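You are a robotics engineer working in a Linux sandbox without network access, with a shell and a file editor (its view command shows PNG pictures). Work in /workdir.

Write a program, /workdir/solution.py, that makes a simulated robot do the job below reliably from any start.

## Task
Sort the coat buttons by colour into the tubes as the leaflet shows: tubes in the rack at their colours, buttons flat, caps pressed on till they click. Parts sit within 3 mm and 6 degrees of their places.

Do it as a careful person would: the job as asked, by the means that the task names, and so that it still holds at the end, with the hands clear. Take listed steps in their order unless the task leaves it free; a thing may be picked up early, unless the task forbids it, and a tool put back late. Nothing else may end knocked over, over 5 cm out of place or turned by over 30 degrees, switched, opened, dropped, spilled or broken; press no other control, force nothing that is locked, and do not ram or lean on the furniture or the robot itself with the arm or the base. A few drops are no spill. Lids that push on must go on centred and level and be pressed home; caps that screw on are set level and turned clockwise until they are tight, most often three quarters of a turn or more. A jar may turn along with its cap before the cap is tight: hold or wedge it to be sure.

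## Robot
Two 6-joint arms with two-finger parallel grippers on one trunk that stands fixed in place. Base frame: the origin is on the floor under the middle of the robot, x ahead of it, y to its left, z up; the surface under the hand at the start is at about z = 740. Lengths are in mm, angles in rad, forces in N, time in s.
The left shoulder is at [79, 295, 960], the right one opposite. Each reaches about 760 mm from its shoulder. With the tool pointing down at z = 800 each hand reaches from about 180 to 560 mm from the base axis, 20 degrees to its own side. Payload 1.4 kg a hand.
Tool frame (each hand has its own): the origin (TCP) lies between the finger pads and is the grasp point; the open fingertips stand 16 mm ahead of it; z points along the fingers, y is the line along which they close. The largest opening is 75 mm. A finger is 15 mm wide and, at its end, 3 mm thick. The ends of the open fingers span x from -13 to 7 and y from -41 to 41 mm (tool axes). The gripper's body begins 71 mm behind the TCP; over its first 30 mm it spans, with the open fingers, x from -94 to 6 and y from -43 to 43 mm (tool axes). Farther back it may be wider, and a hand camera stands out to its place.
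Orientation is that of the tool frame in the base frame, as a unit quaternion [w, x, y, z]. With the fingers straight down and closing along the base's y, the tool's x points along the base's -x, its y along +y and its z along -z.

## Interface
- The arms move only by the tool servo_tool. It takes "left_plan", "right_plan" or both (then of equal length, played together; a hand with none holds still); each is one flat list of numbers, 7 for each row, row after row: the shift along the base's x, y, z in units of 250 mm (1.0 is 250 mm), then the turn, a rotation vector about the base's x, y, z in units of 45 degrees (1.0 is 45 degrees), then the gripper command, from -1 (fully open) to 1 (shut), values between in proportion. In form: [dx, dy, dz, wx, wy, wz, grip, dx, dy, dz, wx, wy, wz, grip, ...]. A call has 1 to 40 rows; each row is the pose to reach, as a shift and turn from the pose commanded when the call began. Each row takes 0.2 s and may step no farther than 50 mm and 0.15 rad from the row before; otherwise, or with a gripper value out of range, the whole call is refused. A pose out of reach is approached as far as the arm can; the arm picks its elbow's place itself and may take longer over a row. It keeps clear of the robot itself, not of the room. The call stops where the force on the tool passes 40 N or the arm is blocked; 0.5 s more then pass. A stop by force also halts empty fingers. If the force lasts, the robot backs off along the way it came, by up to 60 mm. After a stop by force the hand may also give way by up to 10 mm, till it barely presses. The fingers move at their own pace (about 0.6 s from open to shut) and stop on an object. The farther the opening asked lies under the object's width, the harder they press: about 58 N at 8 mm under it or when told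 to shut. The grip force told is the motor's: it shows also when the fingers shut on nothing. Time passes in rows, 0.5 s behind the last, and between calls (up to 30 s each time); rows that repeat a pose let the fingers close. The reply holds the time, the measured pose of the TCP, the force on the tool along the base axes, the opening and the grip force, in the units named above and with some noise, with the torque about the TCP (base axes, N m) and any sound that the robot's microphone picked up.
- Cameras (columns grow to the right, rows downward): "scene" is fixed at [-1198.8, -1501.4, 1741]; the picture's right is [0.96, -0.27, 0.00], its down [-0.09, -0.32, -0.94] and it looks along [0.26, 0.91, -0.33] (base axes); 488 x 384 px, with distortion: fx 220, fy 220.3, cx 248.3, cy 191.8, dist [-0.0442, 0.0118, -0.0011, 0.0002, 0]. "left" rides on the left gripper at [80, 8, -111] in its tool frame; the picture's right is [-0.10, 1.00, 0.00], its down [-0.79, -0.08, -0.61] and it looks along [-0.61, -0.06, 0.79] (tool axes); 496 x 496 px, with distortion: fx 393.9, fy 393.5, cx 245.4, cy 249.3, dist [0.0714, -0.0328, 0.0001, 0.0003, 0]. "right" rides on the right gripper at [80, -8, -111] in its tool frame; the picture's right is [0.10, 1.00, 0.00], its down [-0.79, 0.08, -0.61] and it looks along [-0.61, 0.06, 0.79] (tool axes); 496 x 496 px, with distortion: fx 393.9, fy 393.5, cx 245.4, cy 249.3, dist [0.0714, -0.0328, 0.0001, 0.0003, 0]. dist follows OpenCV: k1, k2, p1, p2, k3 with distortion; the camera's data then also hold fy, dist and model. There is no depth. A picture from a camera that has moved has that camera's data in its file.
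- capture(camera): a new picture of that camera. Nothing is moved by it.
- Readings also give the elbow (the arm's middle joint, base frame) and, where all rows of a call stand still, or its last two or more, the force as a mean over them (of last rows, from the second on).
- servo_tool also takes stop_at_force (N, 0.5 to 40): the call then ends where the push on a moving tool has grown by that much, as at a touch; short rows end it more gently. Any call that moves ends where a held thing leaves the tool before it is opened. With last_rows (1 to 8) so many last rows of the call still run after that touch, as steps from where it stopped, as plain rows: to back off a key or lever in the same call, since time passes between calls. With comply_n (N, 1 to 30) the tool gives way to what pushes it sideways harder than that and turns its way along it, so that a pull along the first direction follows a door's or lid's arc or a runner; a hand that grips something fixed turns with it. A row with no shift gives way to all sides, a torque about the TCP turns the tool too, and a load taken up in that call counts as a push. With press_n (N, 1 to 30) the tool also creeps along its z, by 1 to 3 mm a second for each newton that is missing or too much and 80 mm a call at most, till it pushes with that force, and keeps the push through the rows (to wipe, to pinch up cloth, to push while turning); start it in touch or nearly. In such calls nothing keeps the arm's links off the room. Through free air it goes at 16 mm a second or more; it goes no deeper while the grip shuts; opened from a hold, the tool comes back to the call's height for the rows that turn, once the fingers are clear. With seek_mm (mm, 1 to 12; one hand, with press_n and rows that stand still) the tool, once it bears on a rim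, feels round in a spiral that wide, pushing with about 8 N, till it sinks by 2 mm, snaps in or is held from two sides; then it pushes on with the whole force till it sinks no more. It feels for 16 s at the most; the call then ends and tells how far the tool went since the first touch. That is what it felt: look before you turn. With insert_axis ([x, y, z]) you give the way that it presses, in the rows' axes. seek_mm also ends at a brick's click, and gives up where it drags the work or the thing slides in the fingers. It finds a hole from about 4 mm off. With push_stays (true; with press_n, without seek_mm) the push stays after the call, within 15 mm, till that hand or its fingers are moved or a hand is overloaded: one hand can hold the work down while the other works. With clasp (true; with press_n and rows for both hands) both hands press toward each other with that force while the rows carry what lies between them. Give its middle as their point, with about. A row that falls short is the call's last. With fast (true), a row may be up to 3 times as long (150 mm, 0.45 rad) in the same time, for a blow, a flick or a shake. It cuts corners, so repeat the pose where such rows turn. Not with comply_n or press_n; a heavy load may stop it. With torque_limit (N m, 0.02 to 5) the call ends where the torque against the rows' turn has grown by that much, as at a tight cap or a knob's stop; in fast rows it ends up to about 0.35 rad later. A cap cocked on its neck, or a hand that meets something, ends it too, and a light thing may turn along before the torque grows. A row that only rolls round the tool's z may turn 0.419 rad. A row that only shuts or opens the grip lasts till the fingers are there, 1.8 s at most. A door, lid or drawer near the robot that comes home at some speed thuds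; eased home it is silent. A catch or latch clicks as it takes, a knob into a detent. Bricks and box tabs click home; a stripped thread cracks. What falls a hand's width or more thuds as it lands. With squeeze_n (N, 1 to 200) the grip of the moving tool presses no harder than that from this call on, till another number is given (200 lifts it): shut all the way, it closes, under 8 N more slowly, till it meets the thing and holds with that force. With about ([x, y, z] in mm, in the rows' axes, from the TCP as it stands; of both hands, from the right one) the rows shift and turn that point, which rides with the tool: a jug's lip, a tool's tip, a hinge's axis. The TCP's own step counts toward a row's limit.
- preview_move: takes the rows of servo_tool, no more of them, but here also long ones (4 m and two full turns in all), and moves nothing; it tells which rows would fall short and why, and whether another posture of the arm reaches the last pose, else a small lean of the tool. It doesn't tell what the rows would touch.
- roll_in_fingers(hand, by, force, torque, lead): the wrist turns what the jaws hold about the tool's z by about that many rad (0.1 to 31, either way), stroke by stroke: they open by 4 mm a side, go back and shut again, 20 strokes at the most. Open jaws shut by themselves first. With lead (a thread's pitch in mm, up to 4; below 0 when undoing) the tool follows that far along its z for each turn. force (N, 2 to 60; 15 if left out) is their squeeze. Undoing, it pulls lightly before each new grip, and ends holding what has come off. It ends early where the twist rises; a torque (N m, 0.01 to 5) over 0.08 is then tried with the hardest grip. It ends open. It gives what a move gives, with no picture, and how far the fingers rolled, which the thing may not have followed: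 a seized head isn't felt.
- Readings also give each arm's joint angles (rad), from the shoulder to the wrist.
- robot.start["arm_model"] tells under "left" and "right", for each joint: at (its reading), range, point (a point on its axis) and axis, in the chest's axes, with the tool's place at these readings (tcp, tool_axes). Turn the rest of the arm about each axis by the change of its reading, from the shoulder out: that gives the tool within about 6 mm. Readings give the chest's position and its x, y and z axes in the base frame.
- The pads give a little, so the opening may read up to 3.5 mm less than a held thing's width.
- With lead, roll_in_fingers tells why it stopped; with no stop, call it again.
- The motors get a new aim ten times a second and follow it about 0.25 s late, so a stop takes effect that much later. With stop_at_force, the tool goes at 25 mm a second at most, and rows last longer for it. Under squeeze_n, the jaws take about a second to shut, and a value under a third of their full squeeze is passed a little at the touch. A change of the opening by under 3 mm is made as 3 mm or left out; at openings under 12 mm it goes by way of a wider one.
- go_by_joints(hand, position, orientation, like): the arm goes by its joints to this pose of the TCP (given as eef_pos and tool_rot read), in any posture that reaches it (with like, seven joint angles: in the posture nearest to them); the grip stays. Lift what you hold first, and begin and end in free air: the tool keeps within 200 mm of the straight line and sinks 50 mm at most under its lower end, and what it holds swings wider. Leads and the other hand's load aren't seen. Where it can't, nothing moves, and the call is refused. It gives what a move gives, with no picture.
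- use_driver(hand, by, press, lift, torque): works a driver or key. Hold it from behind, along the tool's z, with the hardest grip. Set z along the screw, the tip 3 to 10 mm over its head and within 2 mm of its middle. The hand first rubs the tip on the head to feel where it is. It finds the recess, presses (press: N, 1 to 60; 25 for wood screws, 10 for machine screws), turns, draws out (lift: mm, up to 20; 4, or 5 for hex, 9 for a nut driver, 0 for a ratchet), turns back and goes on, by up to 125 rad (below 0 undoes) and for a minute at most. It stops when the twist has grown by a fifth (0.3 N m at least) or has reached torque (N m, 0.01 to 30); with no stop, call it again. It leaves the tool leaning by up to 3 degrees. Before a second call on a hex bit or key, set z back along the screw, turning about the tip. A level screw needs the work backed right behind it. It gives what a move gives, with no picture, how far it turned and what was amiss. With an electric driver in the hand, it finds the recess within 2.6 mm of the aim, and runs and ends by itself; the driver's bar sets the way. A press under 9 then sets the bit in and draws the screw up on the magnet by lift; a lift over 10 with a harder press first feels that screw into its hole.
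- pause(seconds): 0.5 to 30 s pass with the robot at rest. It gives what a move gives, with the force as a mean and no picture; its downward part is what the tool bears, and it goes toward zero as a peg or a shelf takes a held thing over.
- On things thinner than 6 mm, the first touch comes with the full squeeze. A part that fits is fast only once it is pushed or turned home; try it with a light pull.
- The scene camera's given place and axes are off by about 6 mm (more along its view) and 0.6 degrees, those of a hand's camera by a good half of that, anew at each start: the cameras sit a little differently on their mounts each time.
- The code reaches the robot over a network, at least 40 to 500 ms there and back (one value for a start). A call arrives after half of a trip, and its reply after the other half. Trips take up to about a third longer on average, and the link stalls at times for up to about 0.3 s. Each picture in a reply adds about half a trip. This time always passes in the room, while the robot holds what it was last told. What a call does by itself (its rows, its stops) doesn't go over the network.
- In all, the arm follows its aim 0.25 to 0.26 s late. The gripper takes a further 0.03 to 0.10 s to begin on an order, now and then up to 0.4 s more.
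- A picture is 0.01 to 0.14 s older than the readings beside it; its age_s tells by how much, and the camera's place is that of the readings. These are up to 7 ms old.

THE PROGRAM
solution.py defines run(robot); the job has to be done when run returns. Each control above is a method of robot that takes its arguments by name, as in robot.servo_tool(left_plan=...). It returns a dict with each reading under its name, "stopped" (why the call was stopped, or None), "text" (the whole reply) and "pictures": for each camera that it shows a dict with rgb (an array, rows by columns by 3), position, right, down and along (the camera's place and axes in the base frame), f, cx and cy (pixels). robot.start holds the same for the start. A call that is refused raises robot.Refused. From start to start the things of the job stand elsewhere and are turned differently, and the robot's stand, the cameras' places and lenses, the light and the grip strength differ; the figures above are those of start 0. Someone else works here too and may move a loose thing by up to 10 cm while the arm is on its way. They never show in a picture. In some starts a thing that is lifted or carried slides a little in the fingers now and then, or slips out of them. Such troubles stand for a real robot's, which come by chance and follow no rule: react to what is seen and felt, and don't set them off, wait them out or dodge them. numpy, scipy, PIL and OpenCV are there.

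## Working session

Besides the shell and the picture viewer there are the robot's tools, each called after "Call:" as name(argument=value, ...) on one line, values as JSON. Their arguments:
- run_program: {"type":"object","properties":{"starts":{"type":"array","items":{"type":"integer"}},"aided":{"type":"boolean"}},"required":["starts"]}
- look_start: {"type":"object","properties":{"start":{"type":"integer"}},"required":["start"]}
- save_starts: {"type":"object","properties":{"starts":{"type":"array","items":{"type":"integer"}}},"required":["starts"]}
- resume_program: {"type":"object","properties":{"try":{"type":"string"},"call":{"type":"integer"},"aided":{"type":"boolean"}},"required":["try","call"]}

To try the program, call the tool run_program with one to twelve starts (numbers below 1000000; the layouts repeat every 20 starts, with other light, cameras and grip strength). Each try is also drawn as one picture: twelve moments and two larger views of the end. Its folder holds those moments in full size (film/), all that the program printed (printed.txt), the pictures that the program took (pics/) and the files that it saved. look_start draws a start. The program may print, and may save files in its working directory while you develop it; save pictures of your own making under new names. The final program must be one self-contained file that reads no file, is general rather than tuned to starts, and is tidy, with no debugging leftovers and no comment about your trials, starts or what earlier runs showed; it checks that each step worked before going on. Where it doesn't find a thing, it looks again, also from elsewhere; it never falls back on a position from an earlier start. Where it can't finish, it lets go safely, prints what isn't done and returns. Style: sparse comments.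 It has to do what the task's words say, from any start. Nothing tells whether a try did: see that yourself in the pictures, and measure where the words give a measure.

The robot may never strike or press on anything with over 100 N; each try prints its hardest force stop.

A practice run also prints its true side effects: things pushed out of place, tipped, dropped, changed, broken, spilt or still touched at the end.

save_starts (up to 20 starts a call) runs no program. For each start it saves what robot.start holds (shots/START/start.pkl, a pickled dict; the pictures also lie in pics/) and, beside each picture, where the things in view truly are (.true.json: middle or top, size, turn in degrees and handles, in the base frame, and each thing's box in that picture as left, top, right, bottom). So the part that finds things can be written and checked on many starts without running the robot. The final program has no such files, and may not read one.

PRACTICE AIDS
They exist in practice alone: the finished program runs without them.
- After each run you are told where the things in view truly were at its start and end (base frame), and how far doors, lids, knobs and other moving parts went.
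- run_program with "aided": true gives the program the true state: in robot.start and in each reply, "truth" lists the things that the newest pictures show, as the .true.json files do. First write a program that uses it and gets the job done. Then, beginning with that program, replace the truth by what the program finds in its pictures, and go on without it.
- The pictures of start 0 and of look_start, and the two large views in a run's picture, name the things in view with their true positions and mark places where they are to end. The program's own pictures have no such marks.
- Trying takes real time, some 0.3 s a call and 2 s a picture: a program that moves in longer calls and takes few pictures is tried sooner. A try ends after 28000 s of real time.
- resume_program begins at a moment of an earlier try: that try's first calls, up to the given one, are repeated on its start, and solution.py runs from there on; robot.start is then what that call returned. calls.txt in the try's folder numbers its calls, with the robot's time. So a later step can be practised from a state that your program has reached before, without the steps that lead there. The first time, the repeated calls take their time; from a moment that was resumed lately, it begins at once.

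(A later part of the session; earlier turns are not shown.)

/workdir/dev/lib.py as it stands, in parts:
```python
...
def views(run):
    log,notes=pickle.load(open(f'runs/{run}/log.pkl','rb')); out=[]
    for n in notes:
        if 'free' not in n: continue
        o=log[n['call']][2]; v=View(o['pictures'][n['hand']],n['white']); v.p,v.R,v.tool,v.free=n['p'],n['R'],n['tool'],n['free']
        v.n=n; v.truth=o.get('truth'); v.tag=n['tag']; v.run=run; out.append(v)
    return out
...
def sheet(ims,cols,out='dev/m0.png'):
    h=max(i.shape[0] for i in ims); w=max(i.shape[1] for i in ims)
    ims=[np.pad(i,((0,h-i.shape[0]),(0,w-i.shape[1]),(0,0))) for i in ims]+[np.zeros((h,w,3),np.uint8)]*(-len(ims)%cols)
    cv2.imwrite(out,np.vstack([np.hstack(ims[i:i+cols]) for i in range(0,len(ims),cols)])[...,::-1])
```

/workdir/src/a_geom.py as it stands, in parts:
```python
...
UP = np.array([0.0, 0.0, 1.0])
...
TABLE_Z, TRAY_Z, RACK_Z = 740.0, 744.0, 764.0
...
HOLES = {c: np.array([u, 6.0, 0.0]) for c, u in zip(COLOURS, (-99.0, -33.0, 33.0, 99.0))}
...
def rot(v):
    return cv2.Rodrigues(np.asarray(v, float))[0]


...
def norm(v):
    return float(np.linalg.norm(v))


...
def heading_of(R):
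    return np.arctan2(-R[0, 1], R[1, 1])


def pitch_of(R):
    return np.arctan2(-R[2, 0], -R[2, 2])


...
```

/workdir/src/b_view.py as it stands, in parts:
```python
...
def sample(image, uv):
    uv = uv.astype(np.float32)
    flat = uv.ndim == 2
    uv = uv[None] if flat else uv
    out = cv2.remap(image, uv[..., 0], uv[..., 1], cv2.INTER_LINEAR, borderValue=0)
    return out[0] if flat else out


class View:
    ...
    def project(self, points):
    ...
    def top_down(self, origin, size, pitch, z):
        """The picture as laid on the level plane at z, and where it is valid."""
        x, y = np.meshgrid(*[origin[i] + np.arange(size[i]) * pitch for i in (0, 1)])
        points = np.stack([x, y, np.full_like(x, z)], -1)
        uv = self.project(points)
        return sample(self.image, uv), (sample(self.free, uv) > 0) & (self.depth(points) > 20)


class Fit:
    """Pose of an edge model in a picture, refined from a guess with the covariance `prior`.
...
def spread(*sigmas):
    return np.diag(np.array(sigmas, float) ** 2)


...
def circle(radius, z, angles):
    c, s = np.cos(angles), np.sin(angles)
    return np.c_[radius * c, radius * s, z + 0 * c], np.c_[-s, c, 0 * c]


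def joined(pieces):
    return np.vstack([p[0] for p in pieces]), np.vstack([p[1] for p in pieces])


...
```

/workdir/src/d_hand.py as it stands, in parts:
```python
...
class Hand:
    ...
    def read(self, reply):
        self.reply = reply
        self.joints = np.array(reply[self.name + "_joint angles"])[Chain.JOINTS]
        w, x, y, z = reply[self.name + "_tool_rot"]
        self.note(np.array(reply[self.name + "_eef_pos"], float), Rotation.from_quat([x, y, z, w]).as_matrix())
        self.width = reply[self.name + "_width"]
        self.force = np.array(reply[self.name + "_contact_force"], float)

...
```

View /workdir/dev/m0.png

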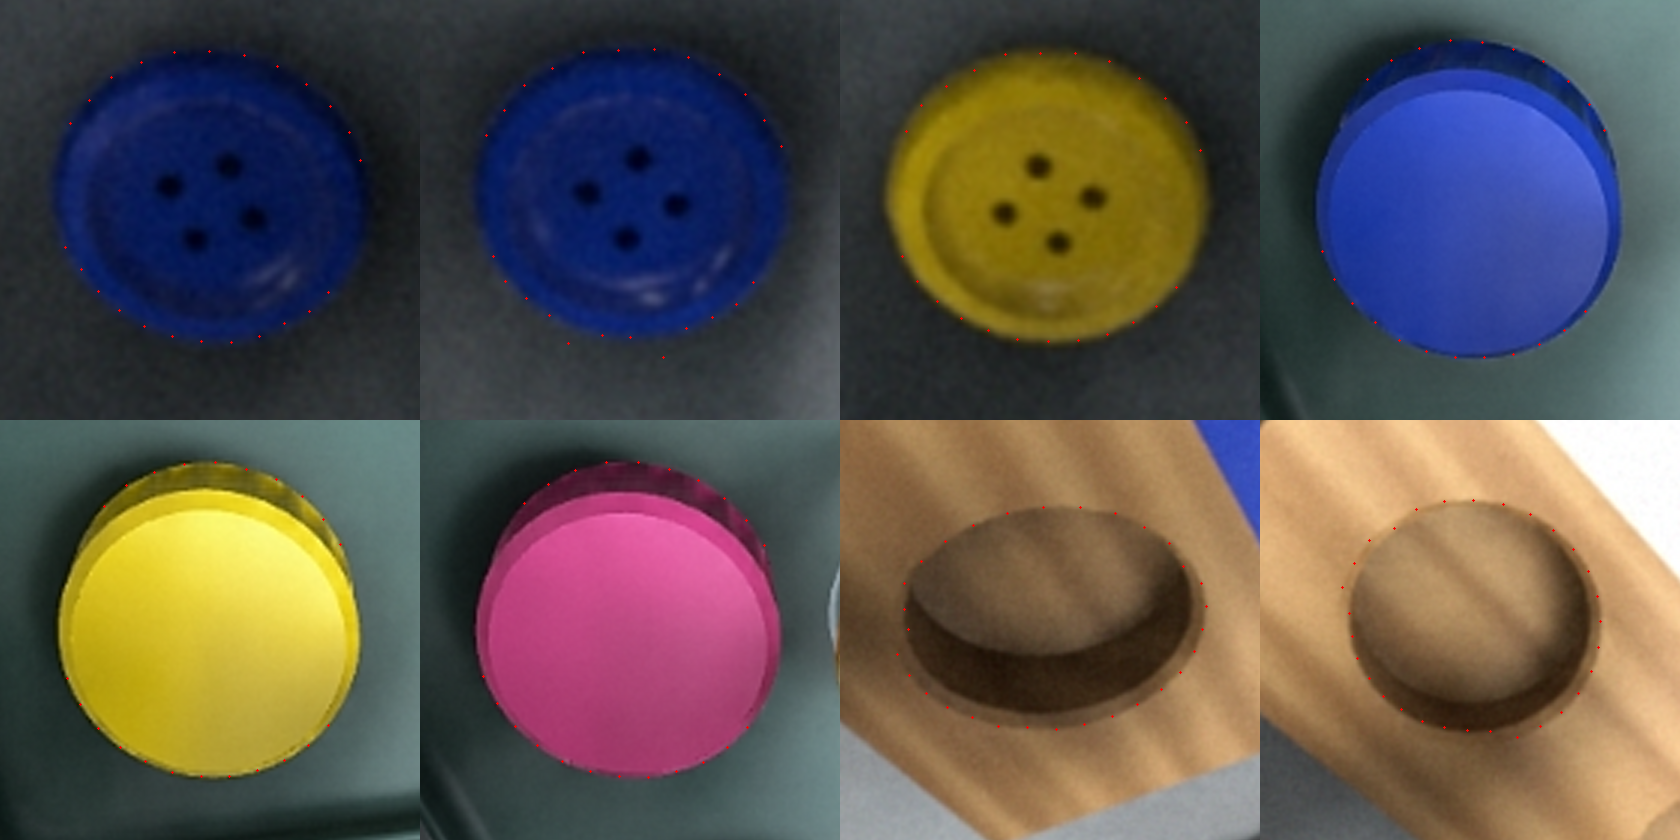

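```bash
cd /workdir && cat > src/c_parts.py <<'E'

class Kind:
    """A round part. Arcs are (radius, height, from, to), in degrees from the side that faces the eye."""

    def __init__(self, name, profile, rings, arcs, paint, solid=True):
        self.name, self.rings, self.arcs, self.solid = name, rings, arcs, solid
        self.profile = np.array(profile, float)
        self.radius, self.height = self.profile.max(0)
        self.paint = paint

    @staticmethod
    def sweep(arcs, eye):
        facing = np.arctan2(eye[1], eye[0])
        return [circle(r, z, facing + np.radians(np.arange(a, b, 5.0) + 2.5)) for r, z, a, b in arcs]

    def edges(self, eye):
        pieces = self.sweep(self.arcs, eye)
        if self.solid:
            angles = np.radians(np.arange(0, 360, 4.0))
            r, z = self.profile.T
            toward = eye[0] * np.cos(angles) + eye[1] * np.sin(angles)
            k = ((r - toward[:, None]) / np.maximum(eye[2] - z, 1)).argmax(1)
            pieces.append(circle(r[k], z[k], angles))
        return joined(pieces)

    def hull(self, t, R):
        return joined([circle(r, z, np.arange(24) * np.pi / 12) for r, z in self.profile])[0] @ R.T + t


BUTTON = Kind("button", [(13, 0), (14, 1), (14, 4), (13.5, 5.3), (12.5, 6)], rings=[(13.8, 3)], arcs=[],
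              paint=[(r, 5, 0, 360) for r in (7, 9.5, 12)])
TUBE = Kind("tube", [(17.75, 0), (17.75, 38)], rings=[(17.5, 38), (15, 38), (17.75, 17.5), (17.5, 1)],
            arcs=[(17.75, 38, 70, 290), (14.8, 38, 0, 360), (17.85, 14.5, -70, 70), (17.85, 20.5, -70, 70)],
            paint=[(17.85, 17.5, -50, 50)], solid=False)
CAP = Kind("cap", [(21.5, 0), (21.5, 12.8), (19.4, 15)], rings=[(21.3, 13), (21.3, 4)],
           arcs=[(21.5, 12.8, -70, 70), (19.4, 15, -80, 80)], paint=[(r, 15, 0, 360) for r in (5, 11, 17)])


def ring_scores(view, origin, size, rings, base):
    """For each place of a millimetre grid, how well round edges (radius, height) show about it: 0 to 1."""
    total = 0
    for radius, z in rings:
        image, valid = view.top_down(origin, size, 1.0, base + z)
        image = cv2.GaussianBlur(np.sqrt(image + 5), (0, 0), 0.6)
        gx, gy = (cv2.Sobel(image, cv2.CV_32F, *d, scale=1 / 8) for d in ((1, 0), (0, 1)))
        c, s = (gx * gx - gy * gy).sum(2), 2 * (gx * gy).sum(2)
        gain = cv2.erode(np.uint8(valid), np.ones((5, 5))) / (np.hypot(c, s) + 0.03)
        x, y = np.meshgrid(*[np.arange(-int(radius) - 4, int(radius) + 5.0)] * 2)
        ring = np.exp(-(np.hypot(x, y) - radius) ** 2)
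        for field, wave in ((c, np.cos), (s, np.sin)):
            kernel = ring / ring.sum() * wave(2 * np.arctan2(y, x))
            total = total + cv2.filter2D(np.float32(field * gain), -1, kernel, borderType=cv2.BORDER_CONSTANT)
    return total / len(rings)


def paint_of(view, kind, t, R=np.eye(3)):
    """The colours seen where the part is painted."""
    uv = view.project(joined(kind.sweep(kind.paint, (view.p - t) @ R))[0] @ R.T + t)
    return sample(view.image, uv)[sample(view.free, uv) > 0]


def find_rings(view, kind, middle, reach, base=TRAY_Z, least=0.4):
    origin = np.asarray(middle[:2]) - reach - 30
    scores = ring_scores(view, origin, (2 * reach + 61,) * 2, kind.rings, base)
    peaks = (scores == cv2.dilate(scores, np.ones((25, 25)))) & (scores > least)
    return [(scores[j, i], np.r_[origin + (i, j), base]) for j, i in np.argwhere(peaks)]

E
cat > dev/t12.py <<'E'
exec(open('dev/lib.py').read())
def desc(c):
    if len(c)<5: return '-'
    sat=1-c.min(1)/c.max(1); top=c[sat>=np.percentile(sat,60)]; m=np.median(top,0)
    h=cv2.cvtColor(np.float32(m[None,None]/255),cv2.COLOR_RGB2HSV)[0,0]
    return 'h%3d s%.2f v%3d smin%.2f'%(h[0],h[1],h[2]*255,np.percentile(sat,15))
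for run in ('011_start1','011_start14','011_start9'):
    for v in views(run):
        if v.tag!='over': continue
        print(run,v.n['hand'])
        for K,nm in ((BUTTON,'button'),(TUBE,'banded'),(CAP,'cap')):
            for sc,t in sorted(find_rings(v,K,[420,v.p[1]],280),key=lambda a:-a[0]):
                f=Fit(v,K.edges,t,np.eye(3),spread(2,2,5,.01,.01,1e-3),start=2.5)
                T=min(v.truth,key=lambda x:norm(np.array(x['centre'])[:2]-t[:2])+1e3*('tray' in x['name'])); d=norm(np.array(T['centre'])[:2]-t[:2])
                ok=nm in T['name'] and d<25
                if not ok or K is not BUTTON or run.endswith('9'): print('  ',K.name,'%.2f sh%.2f seen%.2f z%.0f'%(sc,f.share,f.seen,f.t[2]),desc(paint_of(v,K,f.t)),'' if ok else 'FALSE',T['name'][:12],int(d))
E
python3 dev/t12.py
```

```text
011_start1 left
   button 0.77 sh0.66 seen1.00 z742 h231 s0.68 v128 smin0.45 FALSE coat button 185
   button 0.77 sh0.60 seen1.00 z741 h 45 s0.82 v199 smin0.63 FALSE coat button 178
   button 0.71 sh0.92 seen1.00 z741 h340 s0.69 v181 smin0.53 FALSE coat button 180
   button 0.67 sh0.61 seen1.00 z744 h233 s0.58 v 94 smin0.26 FALSE coat button 135
   button 0.65 sh0.59 seen1.00 z741 h 42 s0.31 v182 smin0.24 FALSE coat button 192
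   button 0.62 sh0.59 seen1.00 z745 h 30 s0.49 v189 smin0.47 FALSE tube rack 41
   button 0.60 sh0.59 seen1.00 z745 h231 s0.69 v123 smin0.66 FALSE tube rack 224
   button 0.58 sh0.53 seen1.00 z746 h 29 s0.42 v194 smin0.41 FALSE tube rack 95
   button 0.51 sh0.51 seen1.00 z744 h 29 s0.47 v202 smin0.44 FALSE tube rack 27
   button 0.49 sh0.58 seen1.00 z747 h232 s0.66 v120 smin0.30 FALSE coat button 163
   button 0.49 sh0.38 seen1.00 z745 h234 s0.59 v100 smin0.22 FALSE tube rack 195
   button 0.48 sh0.46 seen1.00 z744 h 43 s0.77 v171 smin0.64 FALSE coat button 128
   button 0.48 sh0.58 seen1.00 z743 h342 s0.65 v141 smin0.49 FALSE coat button 135
   button 0.46 sh0.47 seen1.00 z742 h 44 s0.75 v145 smin0.56 FALSE coat button 155
   button 0.44 sh0.37 seen1.00 z742 h 31 s0.30 v242 smin0.06 FALSE tube rack 95
   button 0.44 sh0.57 seen1.00 z746 h 28 s0.44 v224 smin0.41 FALSE coat button 121
   button 0.43 sh0.32 seen1.00 z744 h 33 s0.14 v255 smin0.07 FALSE tube rack 111
   button 0.43 sh0.63 seen1.00 z742 h 32 s0.10 v211 smin0.09 FALSE coat button 245
   button 0.42 sh0.37 seen1.00 z745 h 30 s0.43 v232 smin0.10 FALSE coat button 133
   button 0.41 sh0.28 seen1.00 z746 h 29 s0.45 v227 smin0.42 FALSE tube rack 64
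   button 0.41 sh0.39 seen1.00 z743 h328 s0.50 v258 smin0.40 FALSE tube rack 40
   button 0.41 sh0.48 seen1.00 z743 h202 s0.06 v118 smin0.05 FALSE coat button 26
   cap 0.61 sh0.29 seen1.00 z745 h 27 s0.47 v156 smin0.41 FALSE tube rack 98
   cap 0.58 sh0.24 seen1.00 z744 h 30 s0.51 v154 smin0.44 FALSE tube rack 31
   cap 0.51 sh0.34 seen1.00 z745 h 27 s0.53 v145 smin0.47 FALSE tube rack 38
   cap 0.45 sh0.27 seen0.97 z746 h232 s0.67 v120 smin0.31 FALSE tube rack 231
   cap 0.44 sh0.26 seen1.00 z742 h232 s0.68 v128 smin0.35 FALSE coat button 168
011_start1 right
   button 0.66 sh0.82 seen1.00 z743 h259 s0.02 v139 smin0.02 FALSE yellow-bande 13
   button 0.57 sh0.56 seen1.00 z745 h207 s0.04 v134 smin0.03 FALSE cream-banded 13
   button 0.56 sh0.81 seen1.00 z745 h325 s0.08 v 79 smin0.05 FALSE pink-banded  13
   button 0.55 sh0.52 seen1.00 z740 h213 s0.16 v 95 smin0.05 FALSE blue-banded  3
   button 0.54 sh0.46 seen1.00 z747 h194 s0.08 v126 smin0.05 FALSE blue-banded  14
   button 0.50 sh0.46 seen1.00 z747 h234 s0.04 v121 smin0.05 FALSE pink-banded  13
   button 0.42 sh0.29 seen1.00 z743 h 51 s0.70 v249 smin0.68 FALSE tube cap 14
   button 0.42 sh0.31 seen1.00 z745 h 42 s0.29 v182 smin0.29 FALSE leaflet 162
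   button 0.41 sh0.31 seen1.00 z745 h 51 s0.69 v249 smin0.67 FALSE tube cap 9
   button 0.40 sh0.54 seen1.00 z743 h133 s0.14 v 99 smin0.12 FALSE tube cap 41
   tube 0.65 sh0.92 seen1.00 z746 h 40 s0.52 v 95 smin0.42  yellow-bande 15
   tube 0.53 sh0.85 seen1.00 z744 h 36 s0.21 v111 smin0.09  cream-banded 15
   tube 0.52 sh0.44 seen1.00 z745 h224 s0.85 v 52 smin0.74 FALSE tube cap 24
   tube 0.52 sh0.85 seen1.00 z743 h225 s0.62 v 69 smin0.48  blue-banded  16
   tube 0.48 sh0.74 seen1.00 z742 h336 s0.52 v 87 smin0.47  pink-banded  15
   cap 0.90 sh0.85 seen1.00 z743 h230 s0.49 v219 smin0.44  tube cap 13
   cap 0.87 sh0.54 seen1.00 z741 h 51 s0.69 v249 smin0.67  tube cap 14
   cap 0.84 sh0.65 seen1.00 z740 h 41 s0.14 v250 smin0.13  tube cap 11
   cap 0.59 sh0.37 seen1.00 z744 h168 s0.07 v122 smin0.02 FALSE yellow-bande 8
   cap 0.57 sh0.21 seen1.00 z744 h331 s0.10 v 90 smin0.04 FALSE pink-banded  7
   cap 0.53 sh0.37 seen1.00 z746 h207 s0.14 v 96 smin0.06 FALSE blue-banded  6
   cap 0.46 sh0.50 seen1.00 z743 h173 s0.08 v120 smin0.04 FALSE cream-banded 2
   cap 0.44 sh0.36 seen1.00 z743 h210 s0.17 v 98 smin0.08 FALSE blue-banded  10
   cap 0.44 sh0.82 seen0.30 z740 h330 s0.35 v252 smin0.32  tube cap 12
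011_start14 left
   button 0.76 sh0.66 seen1.00 z742 h231 s0.68 v117 smin0.45 FALSE leaflet 135
   button 0.70 sh0.69 seen1.00 z742 h 45 s0.82 v190 smin0.59 FALSE leaflet 96
   button 0.66 sh0.44 seen1.00 z743 h231 s0.62 v101 smin0.26 FALSE leaflet 153
   button 0.57 sh0.56 seen1.00 z746 h 30 s0.44 v193 smin0.42 FALSE tube rack 95
   button 0.56 sh0.46 seen1.00 z745 h231 s0.69 v131 smin0.62 FALSE leaflet 73
   button 0.52 sh0.75 seen0.79 z744 h341 s0.66 v150 smin0.49 FALSE leaflet 96
   button 0.52 sh0.46 seen1.00 z745 h 27 s0.60 v 94 smin0.46 FALSE tube rack 33
   button 0.51 sh0.54 seen1.00 z747 h231 s0.65 v107 smin0.30 FALSE leaflet 138
   button 0.51 sh0.50 seen1.00 z744 h 44 s0.78 v171 smin0.63 FALSE leaflet 121
   button 0.49 sh0.41 seen1.00 z745 h 28 s0.47 v213 smin0.41 FALSE coat button 109
   button 0.47 sh0.50 seen1.00 z743 h 30 s0.50 v228 smin0.47 FALSE tube rack 63
   button 0.46 sh0.68 seen0.62 z743 h340 s0.70 v179 smin0.61 FALSE leaflet 58
   button 0.45 sh0.39 seen1.00 z743 h229 s0.64 v230 smin0.47 FALSE tube rack 91
   button 0.44 sh0.66 seen1.00 z744 h 33 s0.11 v197 smin0.10 FALSE leaflet 83
   button 0.43 sh0.50 seen1.00 z744 h 28 s0.46 v212 smin0.44 FALSE coat button 98
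   button 0.43 sh0.60 seen1.00 z747 h 31 s0.31 v155 smin0.21 FALSE leaflet 116
   button 0.42 sh0.49 seen1.00 z743 h205 s0.07 v138 smin0.06 FALSE coat button 29
   button 0.42 sh0.37 seen1.00 z745 h 54 s0.65 v273 smin0.57 FALSE tube rack 42
   button 0.41 sh0.29 seen1.00 z743 h233 s0.58 v101 smin0.18 FALSE leaflet 84
   cap 0.52 sh0.42 seen1.00 z739 h 27 s0.45 v156 smin0.43 FALSE tube rack 97
   cap 0.46 sh0.32 seen1.00 z745 h 27 s0.56 v108 smin0.46 FALSE tube rack 31
011_start14 right
   button 0.63 sh0.48 seen1.00 z744 h 29 s0.40 v177 smin0.39 FALSE tube rack 33
   button 0.62 sh0.70 seen1.00 z744 h179 s0.09 v108 smin0.05 FALSE blue-banded  11
   button 0.58 sh0.53 seen1.00 z743 h289 s0.05 v124 smin0.03 FALSE pink-banded  4
   button 0.56 sh0.44 seen1.00 z741 h334 s0.08 v103 smin0.03 FALSE pink-banded  14
   button 0.50 sh0.42 seen1.00 z747 h 27 s0.40 v166 smin0.38 FALSE tube rack 101
   button 0.50 sh0.41 seen0.98 z746 h 45 s0.85 v193 smin0.78 FALSE tube rack 192
   button 0.46 sh0.30 seen1.00 z743 h 28 s0.40 v210 smin0.39 FALSE pink-banded  109
   button 0.44 sh0.39 seen1.00 z742 h 31 s0.24 v241 smin0.12 FALSE tube rack 91
   button 0.44 sh0.37 seen1.00 z747 h 29 s0.37 v231 smin0.12 FALSE tube rack 106
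   button 0.43 sh0.53 seen1.00 z741 h 27 s0.41 v212 smin0.39 FALSE tube rack 64
   button 0.42 sh0.30 seen1.00 z746 h 27 s0.41 v211 smin0.39 FALSE pink-banded  113
   button 0.40 sh0.57 seen1.00 z743 h157 s0.24 v 58 smin0.10 FALSE tube cap 43
   tube 0.63 sh0.97 seen1.00 z748 h223 s0.46 v 72 smin0.35  blue-banded  4
   tube 0.49 sh0.85 seen1.00 z745 h335 s0.46 v 85 smin0.34  pink-banded  5
   tube 0.43 sh0.26 seen1.00 z745 h 53 s0.25 v 79 smin0.23 FALSE tube cap 11
   tube 0.41 sh0.40 seen1.00 z744 h 48 s0.91 v100 smin0.87 FALSE tube cap 15
   cap 0.93 sh0.73 seen1.00 z746 h 40 s0.19 v263 smin0.18  tube cap 5
   cap 0.92 sh0.54 seen1.00 z740 h 50 s0.70 v263 smin0.68  tube cap 5
   cap 0.60 sh0.39 seen1.00 z745 h173 s0.10 v112 smin0.05 FALSE blue-banded  6
   cap 0.55 sh0.37 seen1.00 z740 h 28 s0.49 v 92 smin0.38 FALSE tube rack 100
   cap 0.54 sh0.37 seen1.00 z743 h166 s0.07 v113 smin0.03 FALSE pink-banded  6
   cap 0.43 sh0.31 seen0.86 z745 h 26 s0.65 v 75 smin0.39 FALSE tube rack 32
   cap 0.43 sh0.39 seen1.00 z743 h 29 s0.34 v206 smin0.12 FALSE tube rack 105
011_start9 left
   button 0.97 sh0.57 seen1.00 z742 h227 s0.74 v224 smin0.53  coat button 8
   button 0.97 sh0.49 seen1.00 z742 h227 s0.77 v215 smin0.56  coat button 13
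   button 0.96 sh0.49 seen1.00 z746 h 52 s0.59 v255 smin0.21  coat button 13
   button 0.96 sh0.84 seen1.00 z741 h 51 s0.54 v255 smin0.43  coat button 11
   button 0.95 sh0.79 seen1.00 z742 h 50 s0.38 v255 smin0.23  coat button 6
   button 0.95 sh0.51 seen1.00 z745 h 39 s0.14 v252 smin0.06  coat button 9
   button 0.94 sh0.49 seen1.00 z746 h 37 s0.13 v254 smin0.05  coat button 8
   button 0.93 sh0.96 seen1.00 z742 h332 s0.54 v245 smin0.39  coat button 9
   button 0.93 sh0.63 seen1.00 z742 h342 s0.28 v241 smin0.09  coat button 6
   button 0.93 sh0.88 seen1.00 z741 h331 s0.58 v252 smin0.50  coat button 13
   button 0.84 sh0.42 seen1.00 z746 h230 s0.46 v209 smin0.19  coat button 6
   button 0.68 sh0.68 seen1.00 z743 h232 s0.66 v127 smin0.42 FALSE coat button 205
   button 0.64 sh0.47 seen1.00 z742 h232 s0.61 v111 smin0.22 FALSE coat button 153
   button 0.47 sh0.48 seen1.00 z747 h233 s0.63 v117 smin0.27 FALSE coat button 183
   button 0.42 sh0.50 seen1.00 z743 h204 s0.06 v144 smin0.04  coat button 13
   button 0.41 sh0.36 seen1.00 z743 h 47 s0.18 v 49 smin0.11 FALSE coat button 142
   cap 0.42 sh0.22 seen1.00 z747 h 50 s0.55 v245 smin0.03 FALSE coat button 10
011_start9 right
   button 0.62 sh0.44 seen1.00 z742 h204 s0.13 v123 smin0.04 FALSE blue-banded  15
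   button 0.60 sh0.70 seen1.00 z742 h161 s0.10 v136 smin0.04 FALSE cream-banded 12
   button 0.59 sh0.62 seen1.00 z743 h220 s0.09 v164 smin0.04 FALSE blue-banded  12
   button 0.58 sh0.54 seen1.00 z745 h 42 s0.30 v225 smin0.30 FALSE pink-banded  186
   button 0.58 sh0.64 seen1.00 z743 h 42 s0.30 v225 smin0.30 FALSE pink-banded  201
   button 0.58 sh0.57 seen1.00 z744 h 27 s0.38 v209 smin0.35 FALSE tube rack 40
   button 0.58 sh0.53 seen1.00 z746 h231 s0.01 v147 smin0.03 FALSE pink-banded  12
   button 0.55 sh0.56 seen1.00 z745 h339 s0.69 v223 smin0.67 FALSE pink-banded  208
   button 0.53 sh0.60 seen0.96 z742 h339 s0.69 v223 smin0.65 FALSE pink-banded  222
   button 0.51 sh0.52 seen1.00 z743 h 32 s0.47 v131 smin0.30 FALSE pink-banded  156
   button 0.50 sh0.66 seen1.00 z740 h 28 s0.42 v245 smin0.31 FALSE tube rack 146
   button 0.50 sh0.56 seen1.00 z750 h342 s0.17 v116 smin0.03 FALSE pink-banded  19
   button 0.49 sh0.49 seen1.00 z745 h 26 s0.65 v 82 smin0.37 FALSE tube rack 104
   button 0.48 sh0.48 seen1.00 z745 h341 s0.66 v181 smin0.49 FALSE pink-banded  176
   button 0.47 sh0.63 seen1.00 z746 h 28 s0.37 v240 smin0.35 FALSE tube rack 32
   button 0.44 sh0.59 seen1.00 z745 h 33 s0.37 v266 smin0.24 FALSE tube rack 82
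   tube 0.71 sh0.90 seen1.00 z747 h 61 s0.18 v117 smin0.15  cream-banded 11
   tube 0.62 sh0.99 seen1.00 z746 h224 s0.76 v 84 smin0.60  blue-banded  12
   tube 0.48 sh0.79 seen1.00 z746 h334 s0.60 v 99 smin0.54  pink-banded  15
   tube 0.44 sh0.36 seen1.00 z745 h225 s0.82 v 78 smin0.77 FALSE tube cap 18
   cap 0.90 sh0.97 seen1.00 z744 h227 s0.64 v240 smin0.60  tube cap 13
   cap 0.81 sh0.79 seen1.00 z739 h 54 s0.45 v262 smin0.43  tube cap 14
   cap 0.75 sh0.74 seen1.00 z743 h 27 s0.08 v264 smin0.08  tube cap 13
   cap 0.65 sh0.48 seen1.00 z746 h158 s0.09 v137 smin0.04 FALSE cream-banded 9
   cap 0.59 sh0.45 seen1.00 z745 h206 s0.14 v132 smin0.05 FALSE blue-banded  10
   cap 0.58 sh0.40 seen1.00 z739 h 26 s0.47 v130 smin0.34 FALSE tube rack 31
   cap 0.55 sh0.33 seen1.00 z745 h 26 s0.58 v 99 smin0.37 FALSE tube rack 39
   cap 0.53 sh0.46 seen1.00 z747 h348 s0.15 v113 smin0.03 FALSE pink-banded  12
   cap 0.46 sh0.44 seen1.00 z739 h 26 s0.65 v 91 smin0.37 FALSE tube rack 105
```

```bash
cd /workdir && cat > dev/t13.py <<'E'
exec(open('dev/lib.py').read())
ims=[]
for run in ('011_start1','011_start14','011_start9'):
    for v in views(run):
        if v.tag=='over': ims.append(cv2.resize(np.uint8(v.rgb),(400,400),interpolation=cv2.INTER_AREA)); print(v.p,v.tool[0],heading_of(v.tool[1]).round(2),pitch_of(v.tool[1]).round(2))
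sheet(ims[0::2]+ims[1::2],3)
E
python3 dev/t13.py
```

```text
[ 197.42  279.64 1122.  ] [ 288.92  271.36 1027.55] -0.0 0.17
[ 193.38 -277.05 1123.12] [ 289.53 -268.77 1028.06] 0.0 0.17
[ 191.98  276.45 1121.52] [ 289.68  269.94 1026.73] -0.0 0.17
[ 190.9  -274.48 1126.87] [ 289.62 -268.29 1030.54] 0.0 0.17
[ 191.49  277.46 1118.75] [ 290.47  269.64 1027.65] -0.0 0.17
[ 187.63 -279.4  1127.8 ] [ 289.96 -271.52 1029.45] -0.01 0.18
```

View /workdir/dev/m0.png

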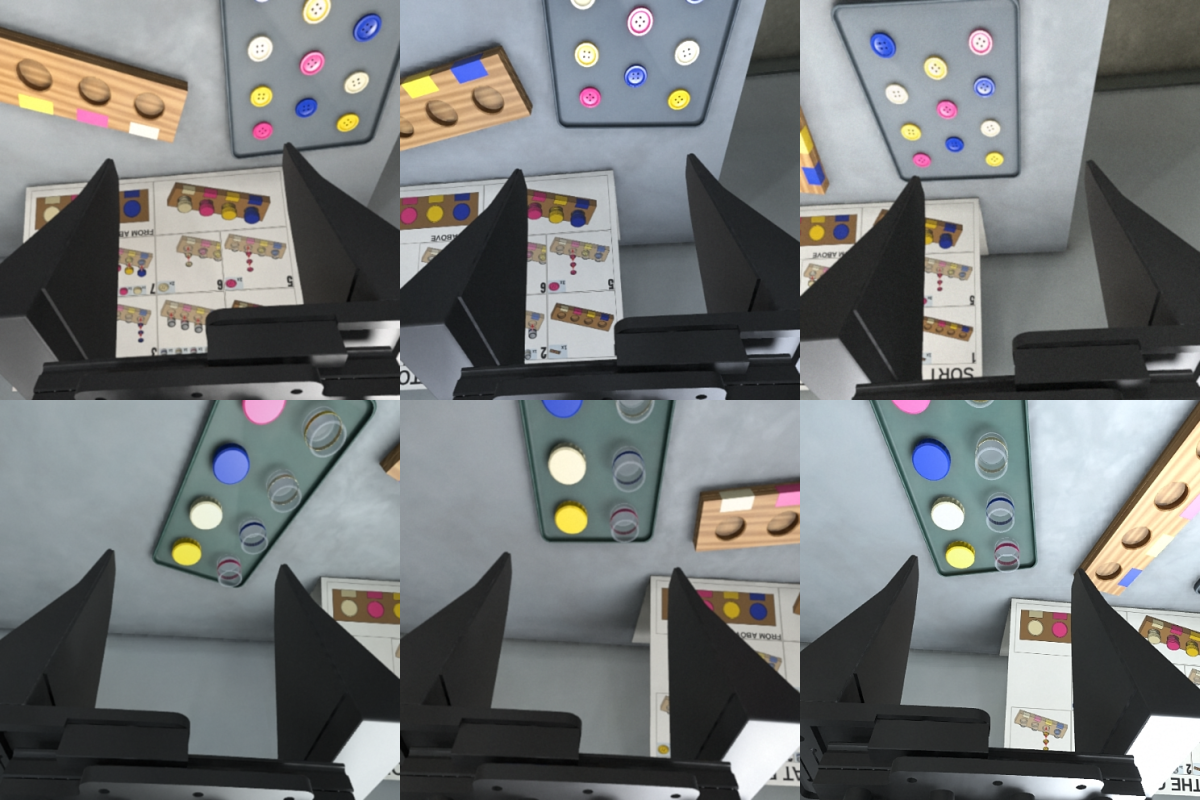

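```bash
cd /workdir && cat > dev/t14.py <<'E'
exec(open('dev/lib.py').read())
import json
for s in range(20):
    T={}
    for f in glob.glob(f'shots/{s}/pics/*.true.json'):
        J=json.load(open(f)); J=J if isinstance(J,list) else J.get('things',J.get('truth'))
        for t in J: T[(t['name'],tuple(t['centre']))]=t
    T=list(T.values()); L=[t for t in T if 'leaflet' in t['name']][0]; r=[t for t in T if t['name']=='tube rack'][0]
    y=np.radians(r['yaw']); H=np.array([np.array(r['centre'])+rot(UP*y)@h for h in HOLES.values()])
    B=np.array([t['centre'] for t in T if t['name']=='coat button']); C=np.array([t['centre'] for t in T if 'cap' in t['name'] or 'banded' in t['name']])
    Lc=np.array(L['centre']); near=lambda P:[int(Lc[0]-p[0]) for p in P[np.argsort(-P[:,0])] if abs(p[1]-Lc[1])<260][:1]
    rl=np.linalg.norm(H[:,:2]-[60,300],axis=1); rr=np.linalg.norm(H[:,:2]-[60,-300],axis=1)
    print(s,Lc.astype(int),L['size'],'gap hole',near(H),'btn',near(B),'tubecap',near(C),'rL %d-%d rR %d-%d'%(rl.min(),rl.max(),rr.min(),rr.max()),'B %d-%d'%tuple(np.sort(np.linalg.norm(B[:,:2]-[60,300],axis=1))[[0,-1]]),'C %d-%d'%tuple(np.sort(np.linalg.norm(C[:,:2]-[60,-300],axis=1))[[0,-1]]))
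E
python3 dev/t14.py
```

```text
Traceback (most recent call last):
  File "/workdir/dev/t14.py", line 8, in <module>
    T=list(T.values()); L=[t for t in T if 'leaflet' in t['name']][0]; r=[t for t in T if t['name']=='tube rack'][0]
                          ~~~~~~~~~~~~~~~~~~~~~~~~~~~~~~~~~~~~~~~~^^^
IndexError: list index out of range
```

```bash
cd /workdir && sed -i "s/L=\[t for t in T if 'leaflet' in t\['name'\]\]\[0\]; r=/L=([t for t in T if 'leaflet' in t['name']]+[dict(centre=[0,0,0],size=0)])[0]; r=/; s/L\['size'\],//" dev/t14.py && python3 dev/t14.py; python3 - <<'E'
import pickle
log,n=pickle.load(open('/workdir/runs/011_start1/log.pkl','rb'))
print([t for t in log[-3][2]['truth'] if 'leaf' in t['name'] or 'banded' in t['name']][::3])
E
```

```text
0 [0 0 0] gap hole [-532] btn [-530] tubecap [-446] rL 492-603 rR 523-623 B 303-473 C 312-528
1 [0 0 0] gap hole [-413] btn [] tubecap [-462] rL 365-395 rR 419-610 B 247-419 C 264-450
2 [0 0 0] gap hole [-599] btn [] tubecap [-557] rL 388-586 rR 576-654 B 332-529 C 382-526
3 [0 0 0] gap hole [-417] btn [-478] tubecap [] rL 400-556 rR 292-397 B 263-462 C 267-483
4 [0 0 0] gap hole [-484] btn [-453] tubecap [] rL 493-534 rR 370-548 B 212-403 C 351-495
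5 [0 0 0] gap hole [-458] btn [-465] tubecap [-324] rL 417-560 rR 448-544 B 258-410 C 174-401
6 [0 0 0] gap hole [-470] btn [-509] tubecap [] rL 421-602 rR 342-440 B 286-460 C 366-579
7 [0 0 0] gap hole [-419] btn [] tubecap [-468] rL 375-392 rR 371-569 B 223-416 C 236-429
8 [0 0 0] gap hole [-441] btn [-435] tubecap [-548] rL 337-494 rR 369-476 B 234-384 C 276-492
9 [0 0 0] gap hole [-506] btn [-510] tubecap [-492] rL 414-579 rR 371-502 B 281-473 C 224-437
10 [0 0 0] gap hole [-573] btn [-465] tubecap [-668] rL 482-619 rR 572-635 B 347-517 C 394-610
11 [0 0 0] gap hole [-508] btn [-517] tubecap [] rL 499-570 rR 316-511 B 362-512 C 231-454
12 [0 0 0] gap hole [-564] btn [-511] tubecap [] rL 425-605 rR 438-569 B 292-476 C 254-472
13 [0 0 0] gap hole [-515] btn [-459] tubecap [] rL 409-607 rR 449-497 B 251-430 C 261-458
14 [0 0 0] gap hole [-428] btn [-403] tubecap [-432] rL 372-523 rR 433-534 B 205-361 C 164-381
15 [0 0 0] gap hole [-503] btn [] tubecap [-511] rL 352-498 rR 427-579 B 282-453 C 289-489
16 [0 0 0] gap hole [-415] btn [] tubecap [-418] rL 368-469 rR 461-605 B 222-423 C 264-393
17 [0 0 0] gap hole [-532] btn [] tubecap [-642] rL 439-580 rR 540-613 B 297-468 C 370-583
18 [0 0 0] gap hole [-563] btn [-535] tubecap [] rL 576-599 rR 382-574 B 321-513 C 285-510
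19 [0 0 0] gap hole [-473] btn [-476] tubecap [] rL 497-617 rR 415-524 B 246-440 C 248-460
[{'name': 'blue-banded tube', 'centre': [462.0, -172.0, 763.0], 'size': [36.0, 36.0, 38.0], 'yaw': -108.0, 'tilt': 0, 'foot_top_z': [744.0, 782.0]}, {'name': 'leaflet', 'centre': [646.0, 173.0, 873.0], 'size': [420.0, 193.0, 265.0], 'yaw': -90.0, 'tilt': 0, 'foot_top_z': [740.0, 1005.0]}]
```

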